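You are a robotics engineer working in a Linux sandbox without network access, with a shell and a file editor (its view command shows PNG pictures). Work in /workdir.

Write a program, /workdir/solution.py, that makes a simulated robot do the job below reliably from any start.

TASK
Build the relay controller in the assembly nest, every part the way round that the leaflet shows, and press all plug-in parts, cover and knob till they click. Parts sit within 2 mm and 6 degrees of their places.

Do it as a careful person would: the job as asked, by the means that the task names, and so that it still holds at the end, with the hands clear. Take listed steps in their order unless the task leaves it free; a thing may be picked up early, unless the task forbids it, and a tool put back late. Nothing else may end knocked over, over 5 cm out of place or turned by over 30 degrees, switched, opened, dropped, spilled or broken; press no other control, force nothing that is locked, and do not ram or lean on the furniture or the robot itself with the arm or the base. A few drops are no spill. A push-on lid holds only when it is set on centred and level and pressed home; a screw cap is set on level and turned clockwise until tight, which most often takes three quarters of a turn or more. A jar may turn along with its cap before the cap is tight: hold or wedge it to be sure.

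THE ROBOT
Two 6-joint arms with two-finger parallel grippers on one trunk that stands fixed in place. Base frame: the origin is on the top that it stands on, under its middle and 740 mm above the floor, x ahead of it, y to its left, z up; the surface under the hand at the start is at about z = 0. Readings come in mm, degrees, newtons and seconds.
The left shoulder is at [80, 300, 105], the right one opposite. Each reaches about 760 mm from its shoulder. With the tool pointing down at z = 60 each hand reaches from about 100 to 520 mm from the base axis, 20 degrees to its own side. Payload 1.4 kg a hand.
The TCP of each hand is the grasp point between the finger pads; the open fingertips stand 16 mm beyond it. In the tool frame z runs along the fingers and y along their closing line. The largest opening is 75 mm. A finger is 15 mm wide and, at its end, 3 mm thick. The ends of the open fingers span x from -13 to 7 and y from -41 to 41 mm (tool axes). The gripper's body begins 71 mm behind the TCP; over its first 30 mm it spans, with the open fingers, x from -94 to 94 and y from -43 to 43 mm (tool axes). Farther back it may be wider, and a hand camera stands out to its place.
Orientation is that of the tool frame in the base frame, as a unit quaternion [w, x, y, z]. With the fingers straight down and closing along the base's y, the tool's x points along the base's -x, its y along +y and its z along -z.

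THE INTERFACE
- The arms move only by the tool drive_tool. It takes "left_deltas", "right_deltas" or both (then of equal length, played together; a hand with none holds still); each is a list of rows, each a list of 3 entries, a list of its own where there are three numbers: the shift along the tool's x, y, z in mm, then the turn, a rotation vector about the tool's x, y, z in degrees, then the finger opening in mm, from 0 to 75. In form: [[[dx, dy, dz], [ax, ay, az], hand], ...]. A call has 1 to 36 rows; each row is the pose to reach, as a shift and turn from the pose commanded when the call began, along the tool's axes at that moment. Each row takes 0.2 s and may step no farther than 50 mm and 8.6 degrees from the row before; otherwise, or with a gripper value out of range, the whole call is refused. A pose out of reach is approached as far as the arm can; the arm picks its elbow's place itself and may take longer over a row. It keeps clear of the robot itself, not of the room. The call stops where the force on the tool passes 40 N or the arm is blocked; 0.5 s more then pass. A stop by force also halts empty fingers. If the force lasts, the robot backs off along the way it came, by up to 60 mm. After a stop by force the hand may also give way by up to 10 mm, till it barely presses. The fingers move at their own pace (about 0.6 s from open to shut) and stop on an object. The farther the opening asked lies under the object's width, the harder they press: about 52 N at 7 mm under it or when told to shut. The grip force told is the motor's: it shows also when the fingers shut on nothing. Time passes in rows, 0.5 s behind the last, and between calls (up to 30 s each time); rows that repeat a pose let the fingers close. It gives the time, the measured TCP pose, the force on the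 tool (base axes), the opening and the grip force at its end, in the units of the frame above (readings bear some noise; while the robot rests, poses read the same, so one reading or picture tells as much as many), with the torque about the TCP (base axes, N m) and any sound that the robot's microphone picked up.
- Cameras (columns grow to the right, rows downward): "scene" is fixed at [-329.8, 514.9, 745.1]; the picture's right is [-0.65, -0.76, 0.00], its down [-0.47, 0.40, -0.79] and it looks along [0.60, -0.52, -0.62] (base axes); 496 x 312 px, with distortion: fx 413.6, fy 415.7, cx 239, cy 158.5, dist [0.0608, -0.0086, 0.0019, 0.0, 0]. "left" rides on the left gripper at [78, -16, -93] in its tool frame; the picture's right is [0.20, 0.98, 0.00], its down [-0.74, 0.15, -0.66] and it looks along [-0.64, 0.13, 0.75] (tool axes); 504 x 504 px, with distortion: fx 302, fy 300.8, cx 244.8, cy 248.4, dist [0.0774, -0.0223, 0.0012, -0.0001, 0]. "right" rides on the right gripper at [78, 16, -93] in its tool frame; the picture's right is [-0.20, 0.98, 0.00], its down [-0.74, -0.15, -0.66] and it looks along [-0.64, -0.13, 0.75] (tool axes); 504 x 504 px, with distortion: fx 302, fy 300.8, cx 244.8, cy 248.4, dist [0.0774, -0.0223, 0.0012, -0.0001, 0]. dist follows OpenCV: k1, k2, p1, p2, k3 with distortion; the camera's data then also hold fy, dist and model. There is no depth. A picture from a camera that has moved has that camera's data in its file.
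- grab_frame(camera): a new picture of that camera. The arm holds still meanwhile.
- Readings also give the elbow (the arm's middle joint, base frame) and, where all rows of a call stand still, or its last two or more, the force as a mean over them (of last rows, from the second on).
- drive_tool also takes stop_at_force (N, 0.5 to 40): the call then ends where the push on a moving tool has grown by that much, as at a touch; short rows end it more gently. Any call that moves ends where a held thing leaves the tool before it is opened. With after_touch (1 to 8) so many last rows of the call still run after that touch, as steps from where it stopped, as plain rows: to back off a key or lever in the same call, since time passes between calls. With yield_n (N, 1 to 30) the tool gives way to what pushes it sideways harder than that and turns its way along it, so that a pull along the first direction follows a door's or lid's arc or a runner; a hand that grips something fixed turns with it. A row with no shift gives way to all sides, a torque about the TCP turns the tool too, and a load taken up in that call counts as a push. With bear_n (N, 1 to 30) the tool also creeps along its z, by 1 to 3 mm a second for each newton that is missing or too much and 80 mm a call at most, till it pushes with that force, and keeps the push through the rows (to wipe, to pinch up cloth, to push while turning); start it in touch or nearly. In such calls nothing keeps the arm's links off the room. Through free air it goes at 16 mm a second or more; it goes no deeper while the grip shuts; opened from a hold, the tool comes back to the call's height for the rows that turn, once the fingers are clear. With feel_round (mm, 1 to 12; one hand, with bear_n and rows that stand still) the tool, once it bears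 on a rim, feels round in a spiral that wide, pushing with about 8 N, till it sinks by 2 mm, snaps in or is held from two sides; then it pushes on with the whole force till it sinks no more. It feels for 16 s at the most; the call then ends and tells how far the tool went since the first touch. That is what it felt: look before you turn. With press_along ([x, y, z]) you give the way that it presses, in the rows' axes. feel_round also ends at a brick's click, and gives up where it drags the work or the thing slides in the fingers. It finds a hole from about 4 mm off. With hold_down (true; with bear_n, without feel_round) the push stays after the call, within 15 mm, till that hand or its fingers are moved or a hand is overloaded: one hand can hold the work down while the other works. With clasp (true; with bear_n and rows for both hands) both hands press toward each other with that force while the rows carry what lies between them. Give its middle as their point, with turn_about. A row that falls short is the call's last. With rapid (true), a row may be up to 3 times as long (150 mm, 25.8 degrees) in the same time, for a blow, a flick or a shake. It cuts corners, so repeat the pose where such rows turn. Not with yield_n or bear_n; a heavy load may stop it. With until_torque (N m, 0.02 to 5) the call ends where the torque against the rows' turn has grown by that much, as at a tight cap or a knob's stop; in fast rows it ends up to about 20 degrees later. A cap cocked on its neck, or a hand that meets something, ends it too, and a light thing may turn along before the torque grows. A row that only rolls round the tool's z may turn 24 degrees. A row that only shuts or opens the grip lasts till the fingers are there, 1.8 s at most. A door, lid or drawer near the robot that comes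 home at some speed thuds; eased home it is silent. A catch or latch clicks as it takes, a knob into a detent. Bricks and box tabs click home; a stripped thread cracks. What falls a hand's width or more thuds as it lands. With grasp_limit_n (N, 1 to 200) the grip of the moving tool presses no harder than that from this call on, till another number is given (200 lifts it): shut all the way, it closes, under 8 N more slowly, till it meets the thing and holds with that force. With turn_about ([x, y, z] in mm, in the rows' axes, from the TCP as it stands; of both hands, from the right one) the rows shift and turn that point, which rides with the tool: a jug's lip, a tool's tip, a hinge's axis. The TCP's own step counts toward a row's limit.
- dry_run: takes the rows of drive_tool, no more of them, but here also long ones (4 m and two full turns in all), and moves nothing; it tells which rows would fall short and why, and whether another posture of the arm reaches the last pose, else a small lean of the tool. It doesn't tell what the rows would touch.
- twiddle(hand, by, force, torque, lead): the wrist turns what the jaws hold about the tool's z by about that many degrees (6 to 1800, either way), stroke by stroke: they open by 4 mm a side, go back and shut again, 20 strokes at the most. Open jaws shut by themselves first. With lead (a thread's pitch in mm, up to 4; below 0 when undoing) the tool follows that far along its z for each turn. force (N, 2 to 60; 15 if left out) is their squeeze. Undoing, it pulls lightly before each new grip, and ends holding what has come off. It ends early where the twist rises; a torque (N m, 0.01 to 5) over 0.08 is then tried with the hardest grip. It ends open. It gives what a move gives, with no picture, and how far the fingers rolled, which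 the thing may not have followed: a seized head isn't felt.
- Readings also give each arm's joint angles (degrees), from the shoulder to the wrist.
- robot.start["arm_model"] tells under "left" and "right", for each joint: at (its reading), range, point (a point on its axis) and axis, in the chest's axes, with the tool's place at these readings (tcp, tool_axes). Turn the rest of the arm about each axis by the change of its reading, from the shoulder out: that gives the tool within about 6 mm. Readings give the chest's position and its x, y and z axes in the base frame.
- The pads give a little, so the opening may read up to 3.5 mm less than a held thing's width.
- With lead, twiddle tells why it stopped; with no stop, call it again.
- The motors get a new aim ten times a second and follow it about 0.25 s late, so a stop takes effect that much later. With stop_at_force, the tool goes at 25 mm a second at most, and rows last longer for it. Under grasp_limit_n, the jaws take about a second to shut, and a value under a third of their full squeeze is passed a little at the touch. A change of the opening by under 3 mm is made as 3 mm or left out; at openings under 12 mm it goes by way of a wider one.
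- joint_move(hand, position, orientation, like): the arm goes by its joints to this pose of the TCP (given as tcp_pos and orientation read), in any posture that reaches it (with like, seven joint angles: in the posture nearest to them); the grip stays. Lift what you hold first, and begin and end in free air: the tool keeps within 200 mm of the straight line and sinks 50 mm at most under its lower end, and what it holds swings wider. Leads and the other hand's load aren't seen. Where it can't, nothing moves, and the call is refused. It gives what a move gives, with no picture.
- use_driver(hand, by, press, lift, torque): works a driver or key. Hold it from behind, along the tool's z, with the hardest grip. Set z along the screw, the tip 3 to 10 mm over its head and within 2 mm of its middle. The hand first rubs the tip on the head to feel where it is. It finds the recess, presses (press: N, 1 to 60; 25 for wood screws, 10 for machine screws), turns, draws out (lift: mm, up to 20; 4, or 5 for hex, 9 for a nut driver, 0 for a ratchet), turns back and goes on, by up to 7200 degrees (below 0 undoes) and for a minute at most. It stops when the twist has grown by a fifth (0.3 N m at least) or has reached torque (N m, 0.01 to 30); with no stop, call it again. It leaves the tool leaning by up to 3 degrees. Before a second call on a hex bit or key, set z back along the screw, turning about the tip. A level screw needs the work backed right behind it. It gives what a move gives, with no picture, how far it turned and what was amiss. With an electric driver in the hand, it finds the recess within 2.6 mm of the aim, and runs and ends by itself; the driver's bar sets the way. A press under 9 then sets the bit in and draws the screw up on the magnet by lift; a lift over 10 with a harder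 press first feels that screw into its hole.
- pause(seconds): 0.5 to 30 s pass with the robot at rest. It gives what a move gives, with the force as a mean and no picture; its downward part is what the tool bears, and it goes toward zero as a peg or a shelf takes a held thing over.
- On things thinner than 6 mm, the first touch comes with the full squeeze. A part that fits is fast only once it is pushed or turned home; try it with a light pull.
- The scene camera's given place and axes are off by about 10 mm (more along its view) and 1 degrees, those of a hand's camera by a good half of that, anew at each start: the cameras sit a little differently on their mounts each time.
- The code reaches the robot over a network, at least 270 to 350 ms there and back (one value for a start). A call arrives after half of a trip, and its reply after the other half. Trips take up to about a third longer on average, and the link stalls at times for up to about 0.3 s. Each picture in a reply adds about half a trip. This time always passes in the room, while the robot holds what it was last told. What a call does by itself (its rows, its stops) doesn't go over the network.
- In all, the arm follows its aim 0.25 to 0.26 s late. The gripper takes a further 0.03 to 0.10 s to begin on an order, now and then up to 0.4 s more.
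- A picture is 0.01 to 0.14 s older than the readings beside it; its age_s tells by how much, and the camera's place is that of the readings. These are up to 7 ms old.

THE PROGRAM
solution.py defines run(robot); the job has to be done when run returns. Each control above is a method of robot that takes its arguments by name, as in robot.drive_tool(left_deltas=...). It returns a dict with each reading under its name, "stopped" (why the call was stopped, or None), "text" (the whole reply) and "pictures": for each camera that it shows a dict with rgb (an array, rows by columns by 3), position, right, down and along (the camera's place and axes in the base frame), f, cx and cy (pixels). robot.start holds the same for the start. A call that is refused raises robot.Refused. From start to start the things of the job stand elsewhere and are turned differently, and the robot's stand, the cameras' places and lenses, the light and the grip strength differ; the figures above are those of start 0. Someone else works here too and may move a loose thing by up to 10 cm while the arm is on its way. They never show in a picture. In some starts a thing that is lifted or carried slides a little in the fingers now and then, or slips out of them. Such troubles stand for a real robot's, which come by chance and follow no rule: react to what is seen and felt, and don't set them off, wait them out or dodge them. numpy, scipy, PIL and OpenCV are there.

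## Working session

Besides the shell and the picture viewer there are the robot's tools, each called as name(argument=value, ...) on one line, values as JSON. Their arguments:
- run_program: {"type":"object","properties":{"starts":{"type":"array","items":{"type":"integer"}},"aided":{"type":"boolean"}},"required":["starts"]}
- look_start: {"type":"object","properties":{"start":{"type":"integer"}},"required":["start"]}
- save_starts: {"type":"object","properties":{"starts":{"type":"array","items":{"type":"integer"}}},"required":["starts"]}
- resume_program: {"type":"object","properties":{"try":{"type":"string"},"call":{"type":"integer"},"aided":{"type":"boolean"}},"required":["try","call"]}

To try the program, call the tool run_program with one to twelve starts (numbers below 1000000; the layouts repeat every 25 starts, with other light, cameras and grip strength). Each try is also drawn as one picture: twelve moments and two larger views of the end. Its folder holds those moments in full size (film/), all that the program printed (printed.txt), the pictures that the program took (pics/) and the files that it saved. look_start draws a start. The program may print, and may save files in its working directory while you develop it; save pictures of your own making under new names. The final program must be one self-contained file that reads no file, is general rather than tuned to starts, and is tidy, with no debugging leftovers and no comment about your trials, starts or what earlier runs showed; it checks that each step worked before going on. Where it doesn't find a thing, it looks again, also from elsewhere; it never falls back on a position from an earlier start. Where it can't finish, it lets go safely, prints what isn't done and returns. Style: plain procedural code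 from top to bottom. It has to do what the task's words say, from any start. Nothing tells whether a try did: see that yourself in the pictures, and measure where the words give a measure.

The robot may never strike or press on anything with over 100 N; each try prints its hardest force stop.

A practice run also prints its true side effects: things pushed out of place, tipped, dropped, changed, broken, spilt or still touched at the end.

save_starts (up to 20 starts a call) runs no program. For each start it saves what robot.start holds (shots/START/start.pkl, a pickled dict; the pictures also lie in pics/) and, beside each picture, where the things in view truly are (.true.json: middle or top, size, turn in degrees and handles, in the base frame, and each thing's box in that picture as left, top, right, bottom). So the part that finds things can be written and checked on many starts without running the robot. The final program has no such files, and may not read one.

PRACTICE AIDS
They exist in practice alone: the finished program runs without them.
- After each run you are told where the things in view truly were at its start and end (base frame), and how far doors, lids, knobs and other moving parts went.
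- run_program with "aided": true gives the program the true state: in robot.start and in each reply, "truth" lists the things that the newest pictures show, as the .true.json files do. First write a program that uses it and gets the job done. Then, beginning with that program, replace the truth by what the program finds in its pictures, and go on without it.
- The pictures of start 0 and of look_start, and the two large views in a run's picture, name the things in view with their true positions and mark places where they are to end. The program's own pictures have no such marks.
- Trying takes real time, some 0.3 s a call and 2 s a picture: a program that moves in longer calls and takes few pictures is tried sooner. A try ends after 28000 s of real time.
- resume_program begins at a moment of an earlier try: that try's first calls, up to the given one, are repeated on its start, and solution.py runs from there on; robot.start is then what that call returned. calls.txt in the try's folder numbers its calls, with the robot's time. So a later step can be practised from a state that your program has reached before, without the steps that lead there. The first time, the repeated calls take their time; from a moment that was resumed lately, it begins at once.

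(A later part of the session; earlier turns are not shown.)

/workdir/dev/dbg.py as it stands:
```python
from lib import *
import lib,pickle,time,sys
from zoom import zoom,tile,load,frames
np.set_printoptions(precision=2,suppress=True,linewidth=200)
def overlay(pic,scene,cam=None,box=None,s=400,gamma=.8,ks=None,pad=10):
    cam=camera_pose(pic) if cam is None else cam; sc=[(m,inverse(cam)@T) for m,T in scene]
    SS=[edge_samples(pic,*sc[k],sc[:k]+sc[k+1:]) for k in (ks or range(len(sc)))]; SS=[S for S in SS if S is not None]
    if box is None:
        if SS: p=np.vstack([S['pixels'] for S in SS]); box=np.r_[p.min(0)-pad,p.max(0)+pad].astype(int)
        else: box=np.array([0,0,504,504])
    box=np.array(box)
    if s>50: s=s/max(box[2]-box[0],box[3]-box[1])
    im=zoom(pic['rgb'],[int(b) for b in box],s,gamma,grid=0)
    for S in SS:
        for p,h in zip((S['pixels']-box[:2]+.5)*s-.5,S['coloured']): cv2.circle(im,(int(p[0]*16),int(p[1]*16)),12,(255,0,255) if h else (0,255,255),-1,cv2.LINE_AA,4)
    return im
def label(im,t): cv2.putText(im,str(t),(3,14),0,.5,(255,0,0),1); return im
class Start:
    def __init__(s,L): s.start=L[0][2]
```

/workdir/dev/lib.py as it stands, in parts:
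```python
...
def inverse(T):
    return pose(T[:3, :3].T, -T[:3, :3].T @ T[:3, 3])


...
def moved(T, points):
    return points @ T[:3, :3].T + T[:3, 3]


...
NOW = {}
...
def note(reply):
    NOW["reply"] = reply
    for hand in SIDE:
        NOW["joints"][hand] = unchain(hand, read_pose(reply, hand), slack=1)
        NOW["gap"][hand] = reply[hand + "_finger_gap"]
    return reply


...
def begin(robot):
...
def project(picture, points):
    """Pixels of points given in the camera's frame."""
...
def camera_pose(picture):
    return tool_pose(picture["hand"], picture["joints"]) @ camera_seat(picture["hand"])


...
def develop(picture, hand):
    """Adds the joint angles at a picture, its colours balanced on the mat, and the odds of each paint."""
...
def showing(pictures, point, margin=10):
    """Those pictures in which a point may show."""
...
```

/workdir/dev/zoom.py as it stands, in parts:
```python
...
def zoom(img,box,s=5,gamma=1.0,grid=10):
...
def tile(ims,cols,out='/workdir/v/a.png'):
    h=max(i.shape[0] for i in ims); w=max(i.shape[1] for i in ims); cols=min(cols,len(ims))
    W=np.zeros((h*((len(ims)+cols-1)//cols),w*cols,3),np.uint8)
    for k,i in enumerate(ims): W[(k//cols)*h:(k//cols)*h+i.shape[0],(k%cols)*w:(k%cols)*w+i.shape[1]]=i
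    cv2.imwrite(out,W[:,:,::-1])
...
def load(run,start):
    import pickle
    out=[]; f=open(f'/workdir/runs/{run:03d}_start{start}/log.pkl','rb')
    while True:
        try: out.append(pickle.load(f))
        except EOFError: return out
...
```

View /workdir/v/a.png

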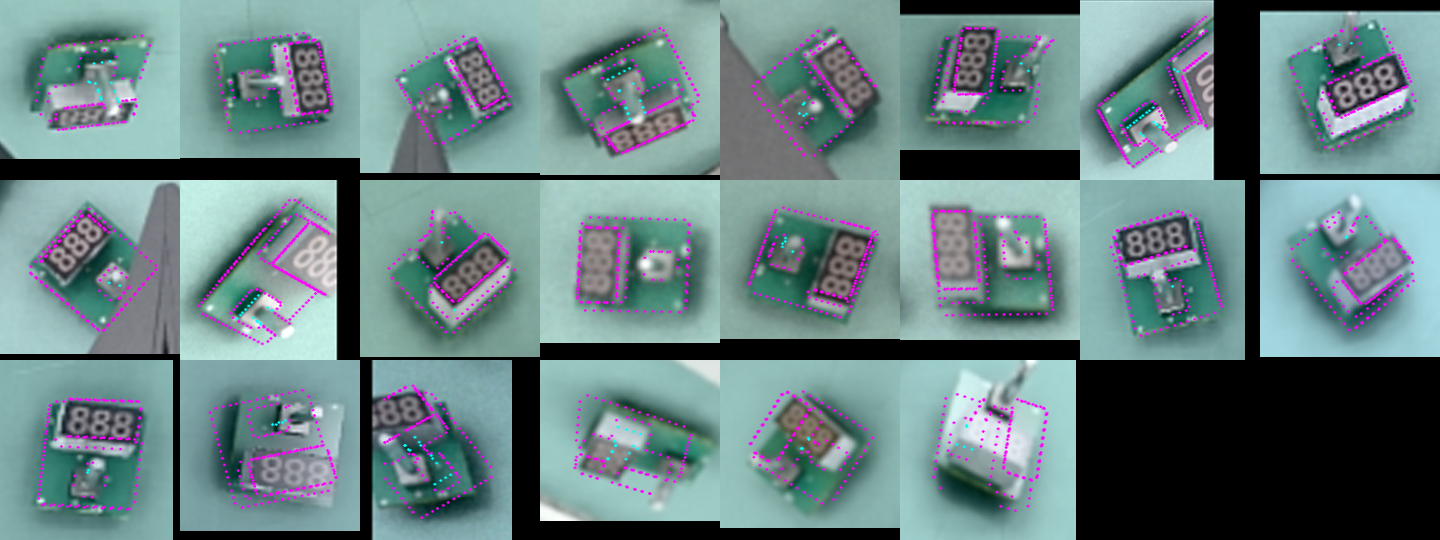

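run_program(starts=[0,8,12,9])

```text
start 0: the program ran to its end; ended at 526 s after 232 calls; force stops 0; side effects: none; picture: runs/012_start0/film.png
truly, at the start (base frame, mm): dark grey housing base middle [164.0, 83.0, 7.0], turned 46.0 degrees; blue main board middle [350.0, 210.0, 13.0], turned -90.0 degrees; yellow plug-in relay middle [393.0, 7.0, 7.0], turned -144.0 degrees; teal plug-in relay middle [355.0, -190.0, 13.0], turned 0.0 degrees; yellow plug-in relay middle [411.0, -112.0, 7.0], turned 19.0 degrees; red fuse carrier middle [311.0, -173.0, 23.0], turned 170.0 degrees; green terminal plug middle [175.0, -241.0, 7.0], turned -100.0 degrees; orange terminal plug middle [461.0, -321.0, 7.0], turned 106.0 degrees; small display board middle [401.0, -479.0, 18.0], turned -52.0 degrees; pale grey housing cover middle [560.0, 268.0, 20.0], turned 42.0 degrees; black knob middle [128.0, -157.0, 8.0], turned 67.0 degrees; foam kit tray middle [300.0, -340.0, 7.0], turned -90.0 degrees; controller leaflet middle [616.0, -87.0, 133.0], turned -89.0 degrees; finished goods bin middle [635.0, -570.0, 30.0], turned -90.0 degrees
truly, at the end (base frame, mm): dark grey housing base middle [164.0, 83.0, 7.0], turned 46.0 degrees; blue main board middle [350.0, 210.0, 13.0], turned -90.0 degrees; yellow plug-in relay middle [393.0, 7.0, 7.0], turned -144.0 degrees; teal plug-in relay middle [355.0, -190.0, 13.0], turned 0.0 degrees; red fuse carrier middle [311.0, -173.0, 23.0], turned 170.0 degrees; green terminal plug middle [175.0, -241.0, 7.0], turned -100.0 degrees; orange terminal plug middle [461.0, -321.0, 7.0], turned 106.0 degrees; small display board middle [401.0, -479.0, 18.0], turned -52.0 degrees; pale grey housing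 cover middle [560.0, 268.0, 20.0], turned 42.0 degrees; black knob middle [128.0, -157.0, 8.0], turned 67.0 degrees; foam kit tray middle [300.0, -340.0, 7.0], turned -90.0 degrees; controller leaflet middle [616.0, -87.0, 133.0], turned -89.0 degrees
e 0.80 q 0.57 lead 4 [ 297.5 -153.5    7. ] [ 0.99 -0.02 -0.15]
   fuse 1 right like 0.72 q 0.48 lead 34 [ 276.3 -154.9   11.5] [ 1.    0.   -0.03]
   fuse 1 right like 0.78 q 0.00 lead 7 [ 320.7 -148.9   10.1] [ 0.92  0.09 -0.38]
   fuse 1 right like 0.81 q 0.59 lead 45 [ 288.  -117.5    4.8] [ 0.98 -0.03  0.18]
   fuse 1 right like 0.57 q 0.24 lead 7 [ 326.8 -153.2   19.4] [-0.04  0.96  0.28]
   fuse 2 right like 0.59 q 0.39 lead 37 [ 328.8 -161.2   23.4] [-0.2  -0.98  0.07]
   fuse 1 right like 0.76 q 0.57 lead 39 [ 296.5 -160.1    9.4] [-0.12 -0.99  0.07]
   fuse 1 right like 0.81 q 0.24 lead 37 [ 282.8 -198.5   26.8] [ 0.05  0.06 -1.  ]
   fuse 1 right like 0.86 q 0.55 lead 2 [ 294.7 -226.9   -1.1] [0.98 0.15 0.12]
   fuse 1 right like 0.79 q 0.63 lead 67 [ 291.5 -181.1  -12.4] [ 0.1  -0.01  0.99]
   fuse 1 right like 0.84 q 0.33 lead 24 [ 301.4 -206.    27.8] [-0.13 -0.02 -0.99]
TROUBLE fuse the fuse can't be found
## fuse call 197 t 431.2 real 469 cpu 32
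   display 1 right like 0.24 q 0.60 lead 25 [ 324.1 -172.8   -6.7] [-0.06  0.16  0.99]
   display 2 right like 0.42 q 0.47 lead 116 [ 322.5 -172.4   -7.3] [0.04 0.05 1.  ]
   display 1 right like 0.22 q 0.34 lead 242 [ 282.9 -176.6    5. ] [0.36 0.19 0.91]
   display 1 right like 0.25 q 0.45 lead 91 [ 313.1 -178.2   -6.5] [-0.2   0.21  0.96]
   display 1 left like 0.50 q 0.39 lead 92 [ 326.9 -141.1   10.3] [-0.22  0.66  0.72]
   display 1 left like 0.26 q 0.45 lead 33 [ 344.6 -191.9   -6.2] [ 0.44 -0.39  0.81]
   display 1 right like 0.66 q 0.80 lead 868 [ 393.8 -476.    -1. ] [ 0.01 -0.02  1.  ]
   display 2 right like 0.53 q 0.69 lead 1836 [ 393.1 -473.8    1.3] [-0.01 -0.01  1.  ]
## display call 216 t 478.1 real 518 cpu 35
   cover 1 left like 0.65 q 0.89 lead 4043 [547.4 274.8   0.2] [-0.  0.  1.]
## cover call 218 t 482.9 real 523 cpu 36
   knob 1 left like 0.83 q 0.83 lead 2319 [ 117.7 -158.4   -3.8] [ 0.02 -0.01  1.  ]
   knob 2 left like 0.85 q 0.69 lead 3546 [ 117.8 -155.7    0.4] [-0.01  0.04  1.  ]
## knob call 223 t 498.2 real 538 cpu 37
   orange plug 1 right like 0.84 q 0.80 lead 103 [ 450.7 -303.6    4.1] [ 0.99 -0.14  0.04]
   orange plug 2 right like 0.80 q 0.81 lead 235 [ 450.7 -303.3    4.7] [1.   0.01 0.01]
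## orange plug call 228 t 514.0 real 553 cpu 38
   green plug 1 right like 0.90 q 0.57 lead 33 [ 169.6 -257.7   14.2] [-0.95  0.31 -0.03]
   green plug 2 right like 0.89 q 0.64 lead 169 [ 164.6 -252.1    7.3] [-1.   -0.01 -0.02]
## green plug call 232 t 525.3 real 563 cpu 39

start 8: the program ran to its end; ended at 193 s after 80 calls; force stops 0; side effects: none; picture: runs/012_start8/film.png
truly, at the start (base frame, mm): dark grey housing base middle [485.0, 452.0, 7.0], turned -81.0 degrees; blue main board middle [590.0, 286.0, 13.0], turned -134.0 degrees; yellow plug-in relay middle [391.0, 162.0, 15.0], turned 168.0 degrees; teal plug-in relay middle [349.0, 206.0, 12.0], turned 135.0 degrees; yellow plug-in relay middle [438.0, 74.0, 7.0], turned -103.0 degrees; red fuse carrier middle [52.0, -92.0, 5.0], turned 126.0 degrees; green terminal plug middle [234.0, -153.0, 7.0], turned -73.0 degrees; orange terminal plug middle [201.0, 132.0, 7.0], turned -135.0 degrees; small display board middle [379.0, 14.0, 18.0], turned -153.0 degrees; pale grey housing cover middle [799.0, 255.0, 20.0], turned 148.0 degrees; black knob middle [272.0, 157.0, 8.0], turned 45.0 degrees; finished goods bin middle [258.0, -428.0, 30.0], turned -135.0 degrees; foam kit tray middle [184.0, -28.0, 7.0], turned -135.0 degrees; controller leaflet middle [563.0, -60.0, 133.0], turned -136.0 degrees
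truly, at the end (base frame, mm): dark grey housing base middle [485.0, 452.0, 7.0], turned -81.0 degrees; blue main board middle [590.0, 286.0, 13.0], turned -134.0 degrees; yellow plug-in relay middle [391.0, 162.0, 15.0], turned 168.0 degrees; yellow plug-in relay middle [438.0, 74.0, 7.0], turned -103.0 degrees; red fuse carrier middle [52.0, -92.0, 5.0], turned 126.0 degrees; green terminal plug middle [234.0, -153.0, 7.0], turned -73.0 degrees; orange terminal plug middle [201.0, 132.0, 7.0], turned -135.0 degrees; pale grey housing cover middle [799.0, 255.0, 20.0], turned 148.0 degrees; black knob middle [272.0, 157.0, 8.0], turned 45.0 degrees; foam kit tray middle [184.0, -28.0, 7.0], turned -135.0 degrees; finished goods bin middle [258.0, -428.0, 30.0], turned -135.0 degrees; controller leaflet middle [563.0, -60.0, 133.0], turned -136.0 degrees
9.3] [-0.99 -0.13 -0.07]
   yellow relay 2 left like 0.83 q 0.63 lead 19 [400.4 159.8  14.3] [-1.   -0.01  0.05]
   yellow relay 3 left like 0.84 q 0.57 lead 37 [366.8 168.4  13.9] [ 1.    0.01 -0.01]
## yellow relay call 32 t 63.5 real 84 cpu 14
   teal relay 1 right like 0.71 q 0.40 lead 13 [ 179.7 -493.1   -4.3] [-0.22  0.08  0.97]
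   teal relay 2 right like 0.53 q 0.30 lead 38 [ 206.3 -487.8    1.9] [ 0.98  0.15 -0.09]
   teal relay 1 right like 0.57 q 0.24 lead 50 [ 204.3 -532.    11.2] [-0.94  0.13 -0.31]
   teal relay 1 right like 0.65 q 0.21 lead 78 [ 176.4 -504.3   -1. ] [-0.08  0.11  0.99]
   teal relay 2 right like 0.55 q 0.21 lead 6 [ 174.4 -503.8    8.9] [-0.71 -0.66  0.23]
   teal relay 3 right like 0.59 q 0.23 lead 120 [ 208.9 -495.7   18.9] [-0.62  0.7  -0.34]
   teal relay 1 left like 0.86 q 0.59 lead 19 [345.5 195.4  13.4] [ 0.95  0.11 -0.28]
   teal relay 2 left like 0.81 q 0.63 lead 138 [344.4 194.2  15.8] [ 0.95  0.11 -0.28]
## teal relay call 50 t 105.1 real 125 cpu 19
   second yellow relay 1 left like 0.93 q 0.86 lead 85 [425.7  60.4   6.4] [ 1.    0.05 -0.01]
   second yellow relay 2 left like 0.97 q 0.82 lead 229 [425.9  59.7   5.1] [ 1.   -0.   -0.02]
## second yellow relay call 54 t 114.5 real 134 cpu 20
   fuse 1 left like 0.91 q 0.77 lead 20 [  56.1 -108.9    5.4] [ 0.99 -0.14 -0.04]
   fuse 2 left like 0.92 q 0.77 lead 7 [ 36.4 -82.5   5. ] [ 1.   -0.01  0.01]
   fuse 3 left like 0.89 q 0.69 lead 65 [ 36.3 -81.5   5.8] [ 1.   -0.01  0.02]
## fuse call 61 t 138.9 real 158 cpu 22
   display 1 left like 0.67 q 0.79 lead 878 [372.4  15.5   0.5] [-0.   -0.02  1.  ]
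   display 2 left like 0.60 q 0.76 lead 1728 [371.7  16.8   1.9] [ 0. -0.  1.]
## display call 65 t 149.2 real 173 cpu 22
   cover 1 left like 0.51 q 0.87 lead 2453 [789.2 260.7   0.8] [ 0. -0.  1.]
## cover call 68 t 159.8 real 185 cpu 23
   knob 1 left like 0.85 q 0.85 lead 2302 [261.  156.7  -5.1] [-0.03 -0.    1.  ]
   knob 2 left like 0.87 q 0.74 lead 3540 [262.8 156.6  -0.4] [0.04 0.05 1.  ]
## knob call 72 t 169.6 real 197 cpu 23
   orange plug 1 left like 0.85 q 0.81 lead 63 [180.5 124.3   3.9] [1.   0.01 0.  ]
   orange plug 2 left like 0.77 q 0.83 lead 169 [181.1 123.    6. ] [1.   0.01 0.03]
## orange plug call 76 t 178.2 real 209 cpu 25
   green plug 1 left like 0.88 q 0.70 lead 84 [ 228.6 -162.9   13. ] [-1.   -0.09  0.03]
   green plug 2 left like 0.89 q 0.64 lead 152 [ 229.2 -167.5    4.8] [-1.   -0.01 -0.02]
## green plug call 80 t 192.3 real 226 cpu 26

start 12: the program ran to its end; ended at 217 s after 91 calls; force stops 0; side effects: none; picture: runs/012_start12/film.png
truly, at the start (base frame, mm): dark grey housing base middle [216.0, 305.0, 7.0], turned 96.0 degrees; blue main board middle [268.0, 552.0, 13.0], turned -66.0 degrees; yellow plug-in relay middle [142.0, -99.0, 7.0], turned 46.0 degrees; teal plug-in relay middle [334.0, 135.0, 24.0], turned 88.0 degrees; red fuse carrier middle [450.0, -94.0, 5.0], turned 28.0 degrees; green terminal plug middle [115.0, 185.0, 7.0], turned 69.0 degrees; orange terminal plug middle [430.0, 257.0, 7.0], turned -170.0 degrees; small display board middle [81.0, 111.0, 18.0], turned 4.0 degrees; pale grey housing cover middle [540.0, 592.0, 20.0], turned 165.0 degrees; black knob middle [435.0, 125.0, 8.0], turned 143.0 degrees; controller leaflet middle [585.0, 232.0, 133.0], turned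 -89.0 degrees; finished goods bin middle [635.0, -270.0, 30.0], turned -90.0 degrees; foam kit tray middle [300.0, -40.0, 7.0], turned -90.0 degrees
truly, at the end (base frame, mm): dark grey housing base middle [216.0, 305.0, 7.0], turned 96.0 degrees; blue main board middle [268.0, 552.0, 13.0], turned -66.0 degrees; teal plug-in relay middle [334.0, 135.0, 24.0], turned 88.0 degrees; red fuse carrier middle [450.0, -94.0, 5.0], turned 28.0 degrees; green terminal plug middle [115.0, 185.0, 7.0], turned 69.0 degrees; orange terminal plug middle [430.0, 257.0, 7.0], turned -170.0 degrees; small display board middle [81.0, 111.0, 18.0], turned 4.0 degrees; pale grey housing cover middle [540.0, 592.0, 20.0], turned 165.0 degrees; black knob middle [435.0, 125.0, 8.0], turned 143.0 degrees; foam kit tray middle [300.0, -40.0, 7.0], turned -90.0 degrees
pu 13
   teal relay 1 left like 0.77 q 0.81 lead 44 [337.5 145.  -10.5] [0.03 0.1  0.99]
   teal relay 1 left like 0.77 q 0.48 lead 14 [329.7 115.2  22.2] [ 0.95  0.26 -0.16]
   teal relay 1 left like 0.80 q 0.53 lead 18 [364.  109.1   5.8] [-0.96 -0.23  0.12]
   teal relay 1 left like 0.82 q 0.80 lead 107 [333.2 139.4   8. ] [ 0.03 -0.12  0.99]
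   teal relay 1 right like 0.80 q 0.58 lead 29 [316.1 164.1  23.1] [ 0.89  0.39 -0.23]
   teal relay 2 right like 0.79 q 0.56 lead 6 [319.5 159.3  28.4] [ 0.85  0.44 -0.3 ]
   teal relay 1 right like 0.81 q 0.40 lead 8 [340.  165.1   5.1] [-0.97  0.22  0.1 ]
   teal relay 1 left like 0.83 q 0.80 lead 110 [333.9 139.7   8.3] [-0.01 -0.16  0.99]
   teal relay 2 left like 0.70 q 0.77 lead 258 [333.2 140.2   8.6] [ 0.   -0.15  0.99]
## teal relay call 55 t 119.9 real 132 cpu 17
   second yellow relay 1 left like 0.89 q 0.85 lead 22 [155.5 -86.6   6.8] [ 1.   -0.   -0.01]
   second yellow relay 2 left like 0.86 q 0.76 lead 119 [155.6 -85.1   9. ] [ 1.   -0.01 -0.02]
## second yellow relay call 59 t 130.7 real 143 cpu 19
   fuse 1 left like 0.93 q 0.85 lead 41 [465.5 -76.3   4.5] [ 1.    0.03 -0.02]
   fuse 2 left like 0.96 q 0.63 lead 37 [464.5 -76.9   4.1] [1.   0.01 0.  ]
## fuse call 63 t 140.1 real 153 cpu 19
   display 1 left like 0.36 q 0.49 lead 106 [ 81.  109.9   1. ] [-0.28  0.04  0.96]
   display 2 left like 0.39 q 0.43 lead 50 [ 79.6 109.5  -0.6] [-0.3   0.03  0.95]
   display 1 right like 0.70 q 0.50 lead 17 [ 82.8 124.    7.1] [-0.43  0.21  0.88]
   display 1 right like 0.39 q 0.62 lead 786 [ 77.8 110.5   2.9] [ 0.   -0.03  1.  ]
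   display 2 right like 0.40 q 0.58 lead 1200 [ 77.4 112.    1.2] [ 0.   -0.01  1.  ]
## display call 74 t 166.1 real 186 cpu 21
   cover 1 left like 0.64 q 0.89 lead 3429 [524.9 606.7   1.1] [-0.   -0.01  1.  ]
## cover call 79 t 183.1 real 203 cpu 22
   knob 1 left like 0.88 q 0.86 lead 2334 [433.5 135.5  -5.5] [-0.02 -0.03  1.  ]
   knob 2 left like 0.89 q 0.72 lead 3522 [432.4 135.2  -1.5] [-0.03  0.03  1.  ]
## knob call 83 t 194.5 real 217 cpu 22
   orange plug 1 left like 0.81 q 0.86 lead 114 [412.2 264.8   1.6] [1.   0.01 0.1 ]
   orange plug 2 left like 0.83 q 0.82 lead 162 [411.2 266.2   5.2] [1.   0.01 0.03]
## orange plug call 87 t 205.1 real 230 cpu 24
   green plug 1 left like 0.75 q 0.66 lead 112 [112.5 200.2   3.8] [-1.   -0.05  0.07]
   green plug 2 left like 0.81 q 0.70 lead 238 [114.1 199.3   7.4] [-1.   -0.01  0.01]
## green plug call 91 t 216.2 real 243 cpu 25

start 9: the program ran to its end; ended at 394 s after 190 calls; force stops 0; side effects: none; picture: runs/012_start9/film.png
truly, at the start (base frame, mm): dark grey housing base middle [233.0, 141.0, 7.0], turned -125.0 degrees; blue main board middle [242.0, -224.0, 13.0], turned -171.0 degrees; yellow plug-in relay middle [421.0, -190.0, 15.0], turned -59.0 degrees; teal plug-in relay middle [761.0, -308.0, 7.0], turned 55.0 degrees; yellow plug-in relay middle [473.0, -471.0, 7.0], turned 21.0 degrees; red fuse carrier middle [448.0, -345.0, 5.0], turned -44.0 degrees; green terminal plug middle [359.0, -320.0, 7.0], turned -81.0 degrees; orange terminal plug middle [534.0, -196.0, 7.0], turned 34.0 degrees; small display board middle [781.0, -450.0, 18.0], turned -87.0 degrees; pale grey housing cover middle [335.0, -16.0, 20.0], turned -180.0 degrees; black knob middle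 [744.0, -120.0, 8.0], turned -59.0 degrees; foam kit tray middle [594.0, -382.0, 7.0], turned -45.0 degrees; controller leaflet middle [574.0, 59.0, 133.0], turned -42.0 degrees; rework bin middle [60.0, 626.0, 30.0], turned -45.0 degrees
truly, at the end (base frame, mm): dark grey housing base middle [233.0, 141.0, 7.0], turned -125.0 degrees; blue main board middle [242.0, -224.0, 13.0], turned -171.0 degrees; yellow plug-in relay middle [421.0, -190.0, 15.0], turned -59.0 degrees; teal plug-in relay middle [761.0, -308.0, 7.0], turned 55.0 degrees; yellow plug-in relay middle [473.0, -471.0, 7.0], turned 21.0 degrees; red fuse carrier middle [448.0, -345.0, 5.0], turned -44.0 degrees; green terminal plug middle [359.0, -320.0, 7.0], turned -81.0 degrees; orange terminal plug middle [534.0, -196.0, 7.0], turned 34.0 degrees; small display board middle [781.0, -450.0, 18.0], turned -87.0 degrees; pale grey housing cover middle [335.0, -16.0, 20.0], turned -180.0 degrees; black knob middle [744.0, -120.0, 8.0], turned -59.0 degrees; foam kit tray middle [594.0, -382.0, 7.0], turned -45.0 degrees; rework bin middle [60.0, 626.0, 30.0], turned -45.0 degrees; controller leaflet middle [574.0, 59.0, 133.0], turned -42.0 degrees
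2. ] [-0.01  0.09  1.  ]
   knob 1 right like 0.71 q 0.29 lead 2160 [ 441.7 -281.    -1.4] [-0.06  0.08  0.99]
   knob 1 right like 0.63 q 0.23 lead 1919 [ 464.3 -236.5   -5.9] [ 0.15 -0.32  0.94]
   knob 2 right like 0.70 q 0.21 lead 3075 [ 464.  -236.5   -6.2] [ 0.14 -0.33  0.93]
   knob 1 right like 0.57 q 0.19 lead 2017 [ 431.1 -215.9    5.1] [-0.32  0.04  0.95]
   knob 1 right like 0.71 q 0.26 lead 2179 [ 427.6 -264.2   -0.6] [-0.32  0.11  0.94]
   knob 1 right like 0.67 q 0.24 lead 1930 [ 332.6 -117.5    2.4] [-0.03  0.12  0.99]
   knob 1 right like 0.73 q 0.38 lead 2131 [330.7 -99.5  -1.6] [0.32 0.19 0.93]
   knob 1 right like 0.70 q 0.21 lead 1856 [ 354.8 -122.9    1.2] [0.17 0.21 0.96]
   knob 1 right like 0.67 q 0.29 lead 2162 [ 321.8 -161.9    0.8] [-0.27  0.21  0.94]
   knob 1 right like 0.73 q 0.22 lead 2189 [ 304.5 -139.    -3.5] [0.13 0.05 0.99]
   knob 2 right like 0.75 q 0.23 lead 73 [ 305.1 -139.1   -5.9] [ 0.15 -0.02  0.99]
   knob 1 right like 0.68 q 0.26 lead 2139 [ 339.6 -109.7   -0. ] [0.09 0.06 0.99]
   knob 1 right like 0.72 q 0.47 lead 2087 [323.2 -99.6  -1.1] [ 0.05 -0.03  1.  ]
   knob 2 right like 0.64 q 0.39 lead 3256 [323.8 -98.8  -4.5] [-0.09  0.19  0.98]
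   knob 1 right like 0.75 q 0.26 lead 2157 [ 297.8 -125.9   -3.7] [ 0.18 -0.06  0.98]
   knob 1 right like 0.73 q 0.34 lead 2133 [ 324.2 -102.3    4. ] [0.23 0.09 0.97]
   knob 1 right like 0.75 q 0.29 lead 2196 [ 306.4 -140.1    3. ] [0.   0.05 1.  ]
   knob 1 right like 0.69 q 0.29 lead 2121 [ 302.6 -139.4    8.4] [0.14 0.18 0.97]
   knob 1 right like 0.72 q 0.43 lead 2127 [ 323.8 -105.7   -1.3] [-0.31 -0.07  0.95]
   knob 1 right like 0.70 q 0.30 lead 2183 [ 340.3 -113.4   -1.5] [-0.02 -0.08  1.  ]
   knob 1 right like 0.73 q 0.33 lead 2223 [ 309.1 -143.8   -1.8] [0.01 0.22 0.97]
   knob 1 right like 0.69 q 0.35 lead 2177 [ 316.7 -156.3    5.2] [-0.2  -0.21  0.96]
   knob 1 right like 0.66 q 0.13 lead 1768 [ 340.7 -180.7    0.7] [0.02 0.18 0.98]
TROUBLE knob the knob can't be found
## knob call 182 t 375.9 real 440 cpu 41
   orange plug 1 right like 0.85 q 0.67 lead 71 [ 530.4 -199.3    2.7] [-1.   -0.04 -0.04]
   orange plug 2 right like 0.82 q 0.81 lead 204 [ 529.1 -200.2    4. ] [1.   0.02 0.04]
## orange plug call 186 t 383.0 real 449 cpu 42
   green plug 1 right like 0.94 q 0.63 lead 200 [ 339.8 -340.3    8.6] [-1.   -0.02 -0.01]
   green plug 2 right like 0.94 q 0.60 lead 120 [ 340.1 -341.7    6.1] [-1.    0.02 -0.  ]
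## green plug call 190 t 393.3 real 460 cpu 43
```

```bash
cd /workdir/dev && cat >> dbg.py <<'P'
def replay(run,n,tags=None):
    """{tag: (state at the mark, pictures taken since the previous mark)}"""
    L=load(run,n); begin(Start(L)); out={}; raw=[]
    for name,k,r in L[1:]:
        if name=='grab_frame': raw.append((r['pictures'][k['camera']],k['camera'],dict(NOW['joints']),dict(NOW['gap'])))
        elif name=='mark':
            if tags is None or k['tag'] in tags: out[k['tag']]=(r,raw)
            raw=[]
        elif isinstance(r,dict) and 'left_tcp_pos' in r: note(r)
    return out
def enter(state,raw=()):
    NOW.update(pickle.loads(pickle.dumps(state))); keep=dict(NOW['joints']),dict(NOW['gap']); P=[]
    for p,h,j,g in raw:
        NOW['joints'],NOW['gap']=j,g; P.append(develop(p,h))
    NOW['joints'],NOW['gap']=keep
    return P
P
python - <<'P'
from dbg import *
ims=[]
R=replay(12,9); P=enter(*R['survey']); c=np.array([744-12,-120-18,8.])
for p in showing(P,c)[:4]:
    u=project(p,moved(inverse(camera_pose(p)),c)).astype(int); ims.append(zoom(p['rgb'],(u[0]-50,u[1]-50,u[0]+50,u[1]+50),2.4,grid=0))
ims+=[ims[0]*0]*(6-len(ims))
R=replay(12,0); P=enter(*R['fuse']); c=np.array([303,-168,20.])
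for p in showing(P,c)[:12]:
    u=project(p,moved(inverse(camera_pose(p)),c)).astype(int); ims.append(zoom(p['rgb'],(u[0]-70,u[1]-70,u[0]+70,u[1]+70),240/140,grid=0))
tile(ims,6)
P
head -30 ../runs/012_start0/printed.txt; grep -B1 -A3 "##" ../runs/012_start9/printed.txt | head -40
```

```text
## survey call 20 t 25.1 real 47 cpu 10
   base 1 left like 0.69 q 0.84 lead 196 [155.5  88.8   0.3] [-0.02  0.02  1.  ]
## base call 107 t 225.1 real 254 cpu 17
   board 1 left like 0.70 q 0.82 lead 2524 [338.5 214.1   0.6] [-0.01  0.01  1.  ]
## board call 109 t 228.9 real 258 cpu 18
   yellow relay 1 left like 0.93 q 0.80 lead 27 [372.4   1.2   3.9] [1.   0.01 0.  ]
   yellow relay 2 left like 0.96 q 0.64 lead 111 [371.5   3.3   6.3] [ 1.   -0.01  0.01]
## yellow relay call 113 t 236.0 real 267 cpu 19
   teal relay 1 right like 0.89 q 0.69 lead 26 [ 354.3 -173.3    4.3] [0.92 0.34 0.22]
   teal relay 2 right like 0.83 q 0.67 lead 198 [ 354.7 -172.9    7.8] [0.92 0.31 0.24]
## teal relay call 117 t 244.9 real 279 cpu 21
   second yellow relay 1 right like 0.93 q 0.82 lead 88 [ 415.5 -102.     4.7] [ 1.   -0.01 -0.01]
   second yellow relay 2 left like 0.93 q 0.54 lead 112 [ 412.7 -103.6    7.7] [ 1.    0.06 -0.02]
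   second yellow relay 3 left like 0.95 q 0.61 lead 258 [ 414.5 -105.2    5.8] [ 1.    0.   -0.01]
## second yellow relay call 124 t 263.6 real 299 cpu 23
   fuse 1 left like 0.81 q 0.62 lead 65 [ 326.2 -165.1    2.7] [ 0.98 -0.05  0.2 ]
   fuse 1 left like 0.79 q 0.80 lead 64 [ 301.9 -173.5    8.3] [ 0.03 -0.14  0.99]
   fuse 1 left like 0.79 q 0.57 lead 12 [ 275.9 -180.7    0.9] [ 0.99 -0.   -0.15]
   fuse 1 left like 0.78 q 0.40 lead 11 [ 275.  -191.     4.4] [ 0.99 -0.15  0.03]
   fuse 1 left like 0.81 q 0.83 lead 105 [ 300.7 -174.1    8.6] [ 0.02 -0.14  0.99]
   fuse 1 right like 0.80 q 0.66 lead 0 [ 278.  -146.4    3.6] [-0.99 -0.05  0.14]
   fuse 1 right like 0.79 q 0.80 lead 72 [ 299.4 -158.2   -3.5] [ 0.02 -0.06  1.  ]
   fuse 1 right like 0.78 q 0.61 lead 30 [ 321.4 -177.5   20.1] [ 0.95 -0.32  0.03]
   fuse 2 right like 0.74 q 0.59 lead 12 [ 299.9 -189.4   21.1] [-0.12  0.99 -0.02]
   fuse 1 right like 0.77 q 0.48 lead 47 [ 332.2 -191.7    4.9] [ 0.95 -0.12  0.27]
   fuse 1 right like 0.81 q 0.78 lead 97 [ 316.4 -153.1   -1.4] [-0.08  0.03  1.  ]
   fuse 2 right like 0.75 q 0.41 lead 96 [ 297.7 -152.4   15.3] [ 1.    0.09 -0.  ]
   fuse 1 right like 0.80 q 0.57 lead 4 [ 297.5 -153.5    7. ] [ 0.99 -0.02 -0.15]
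   fuse 1 right like 0.72 q 0.48 lead 34 [ 276.3 -154.9   11.5] [ 1.    0.   -0.03]
   fuse 1 right like 0.78 q 0.00 lead 7 [ 320.7 -148.9   10.1] [ 0.92  0.09 -0.38]
## survey call 20 t 26.5 real 52 cpu 10
   base 1 left like 0.57 q 0.83 lead 357 [222.1 132.1   0.5] [0.01 0.   1.  ]
## base call 25 t 49.9 real 73 cpu 11
   board 1 right like 0.69 q 0.73 lead 1267 [ 223.6 -228.     0.5] [ 0. -0.  1.]
## board call 27 t 53.5 real 76 cpu 12
   yellow relay 1 right like 0.84 q 0.77 lead 20 [ 413.4 -211.5    9.1] [1.   0.02 0.01]
   yellow relay 2 right like 0.85 q 0.57 lead 132 [ 410.7 -212.3   15.8] [1.   0.01 0.02]
## yellow relay call 31 t 61.4 real 84 cpu 13
   teal relay 1 right like 0.93 q 0.68 lead 69 [ 754.8 -312.     1.8] [ 1.   -0.01 -0.01]
   teal relay 2 right like 0.96 q 0.52 lead 160 [ 752.5 -311.4    5.5] [ 1.   -0.08 -0.01]
   teal relay 1 right like 0.93 q 0.79 lead 171 [ 762.8 -310.3   15.6] [ 1.   -0.01 -0.03]
--
   teal relay 2 right like 0.93 q 0.67 lead 99 [ 755.1 -315.2    4.2] [ 1.   -0.01  0.  ]
## teal relay call 49 t 98.9 real 123 cpu 19
   second yellow relay 1 right like 0.94 q 0.75 lead 23 [ 465.6 -479.2    5.8] [ 1.   -0.03 -0.02]
   second yellow relay 2 right like 0.92 q 0.58 lead 187 [ 464.9 -478.3    8.9] [ 1.   -0.04 -0.08]
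## second yellow relay call 53 t 108.7 real 133 cpu 20
   fuse 1 right like 0.92 q 0.77 lead 23 [ 438.4 -362.3    2.8] [-1.    0.    0.03]
   fuse 2 right like 0.90 q 0.68 lead 85 [ 437.6 -364.6    6.5] [-1.    0.01 -0.  ]
## fuse call 57 t 117.5 real 142 cpu 21
   display 1 right like 0.74 q 0.75 lead 1150 [ 762.8 -472.     1.2] [ 0.01 -0.04  1.  ]
   display 2 right like 0.52 q 0.54 lead 1078 [ 765.1 -472.6   -1.7] [ 0.01 -0.03  1.  ]
   display 3 right like 0.43 q 0.51 lead 1460 [ 766.  -472.9   -2.5] [ 0.02 -0.01  1.  ]
--
TROUBLE display the display can't be found
## display call 124 t 242.1 real 303 cpu 34
   cover 1 right like 0.72 q 0.88 lead 3785 [323.  -22.6   1.8] [ 0.01 -0.    1.  ]
## cover call 128 t 249.9 real 311 cpu 34
   knob 1 right like 0.69 q 0.31 lead 2139 [ 425.8 -268.9    2. ] [-0.01  0.09  1.  ]
   knob 1 right like 0.71 q 0.29 lead 2160 [ 441.7 -281.    -1.4] [-0.06  0.08  0.99]
   knob 1 right like 0.63 q 0.23 lead 1919 [ 464.3 -236.5   -5.9] [ 0.15 -0.32  0.94]
--
TROUBLE knob the knob can't be found
## knob call 182 t 375.9 real 440 cpu 41
   orange plug 1 right like 0.85 q 0.67 lead 71 [ 530.4 -199.3    2.7] [-1.   -0.04 -0.04]
   orange plug 2 right like 0.82 q 0.81 lead 204 [ 529.1 -200.2    4. ] [1.   0.02 0.04]
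## orange plug call 186 t 383.0 real 449 cpu 42
   green plug 1 right like 0.94 q 0.63 lead 200 [ 339.8 -340.3    8.6] [-1.   -0.02 -0.01]
   green plug 2 right like 0.94 q 0.60 lead 120 [ 340.1 -341.7    6.1] [-1.    0.02 -0.  ]
## green plug call 190 t 393.3 real 460 cpu 43
```

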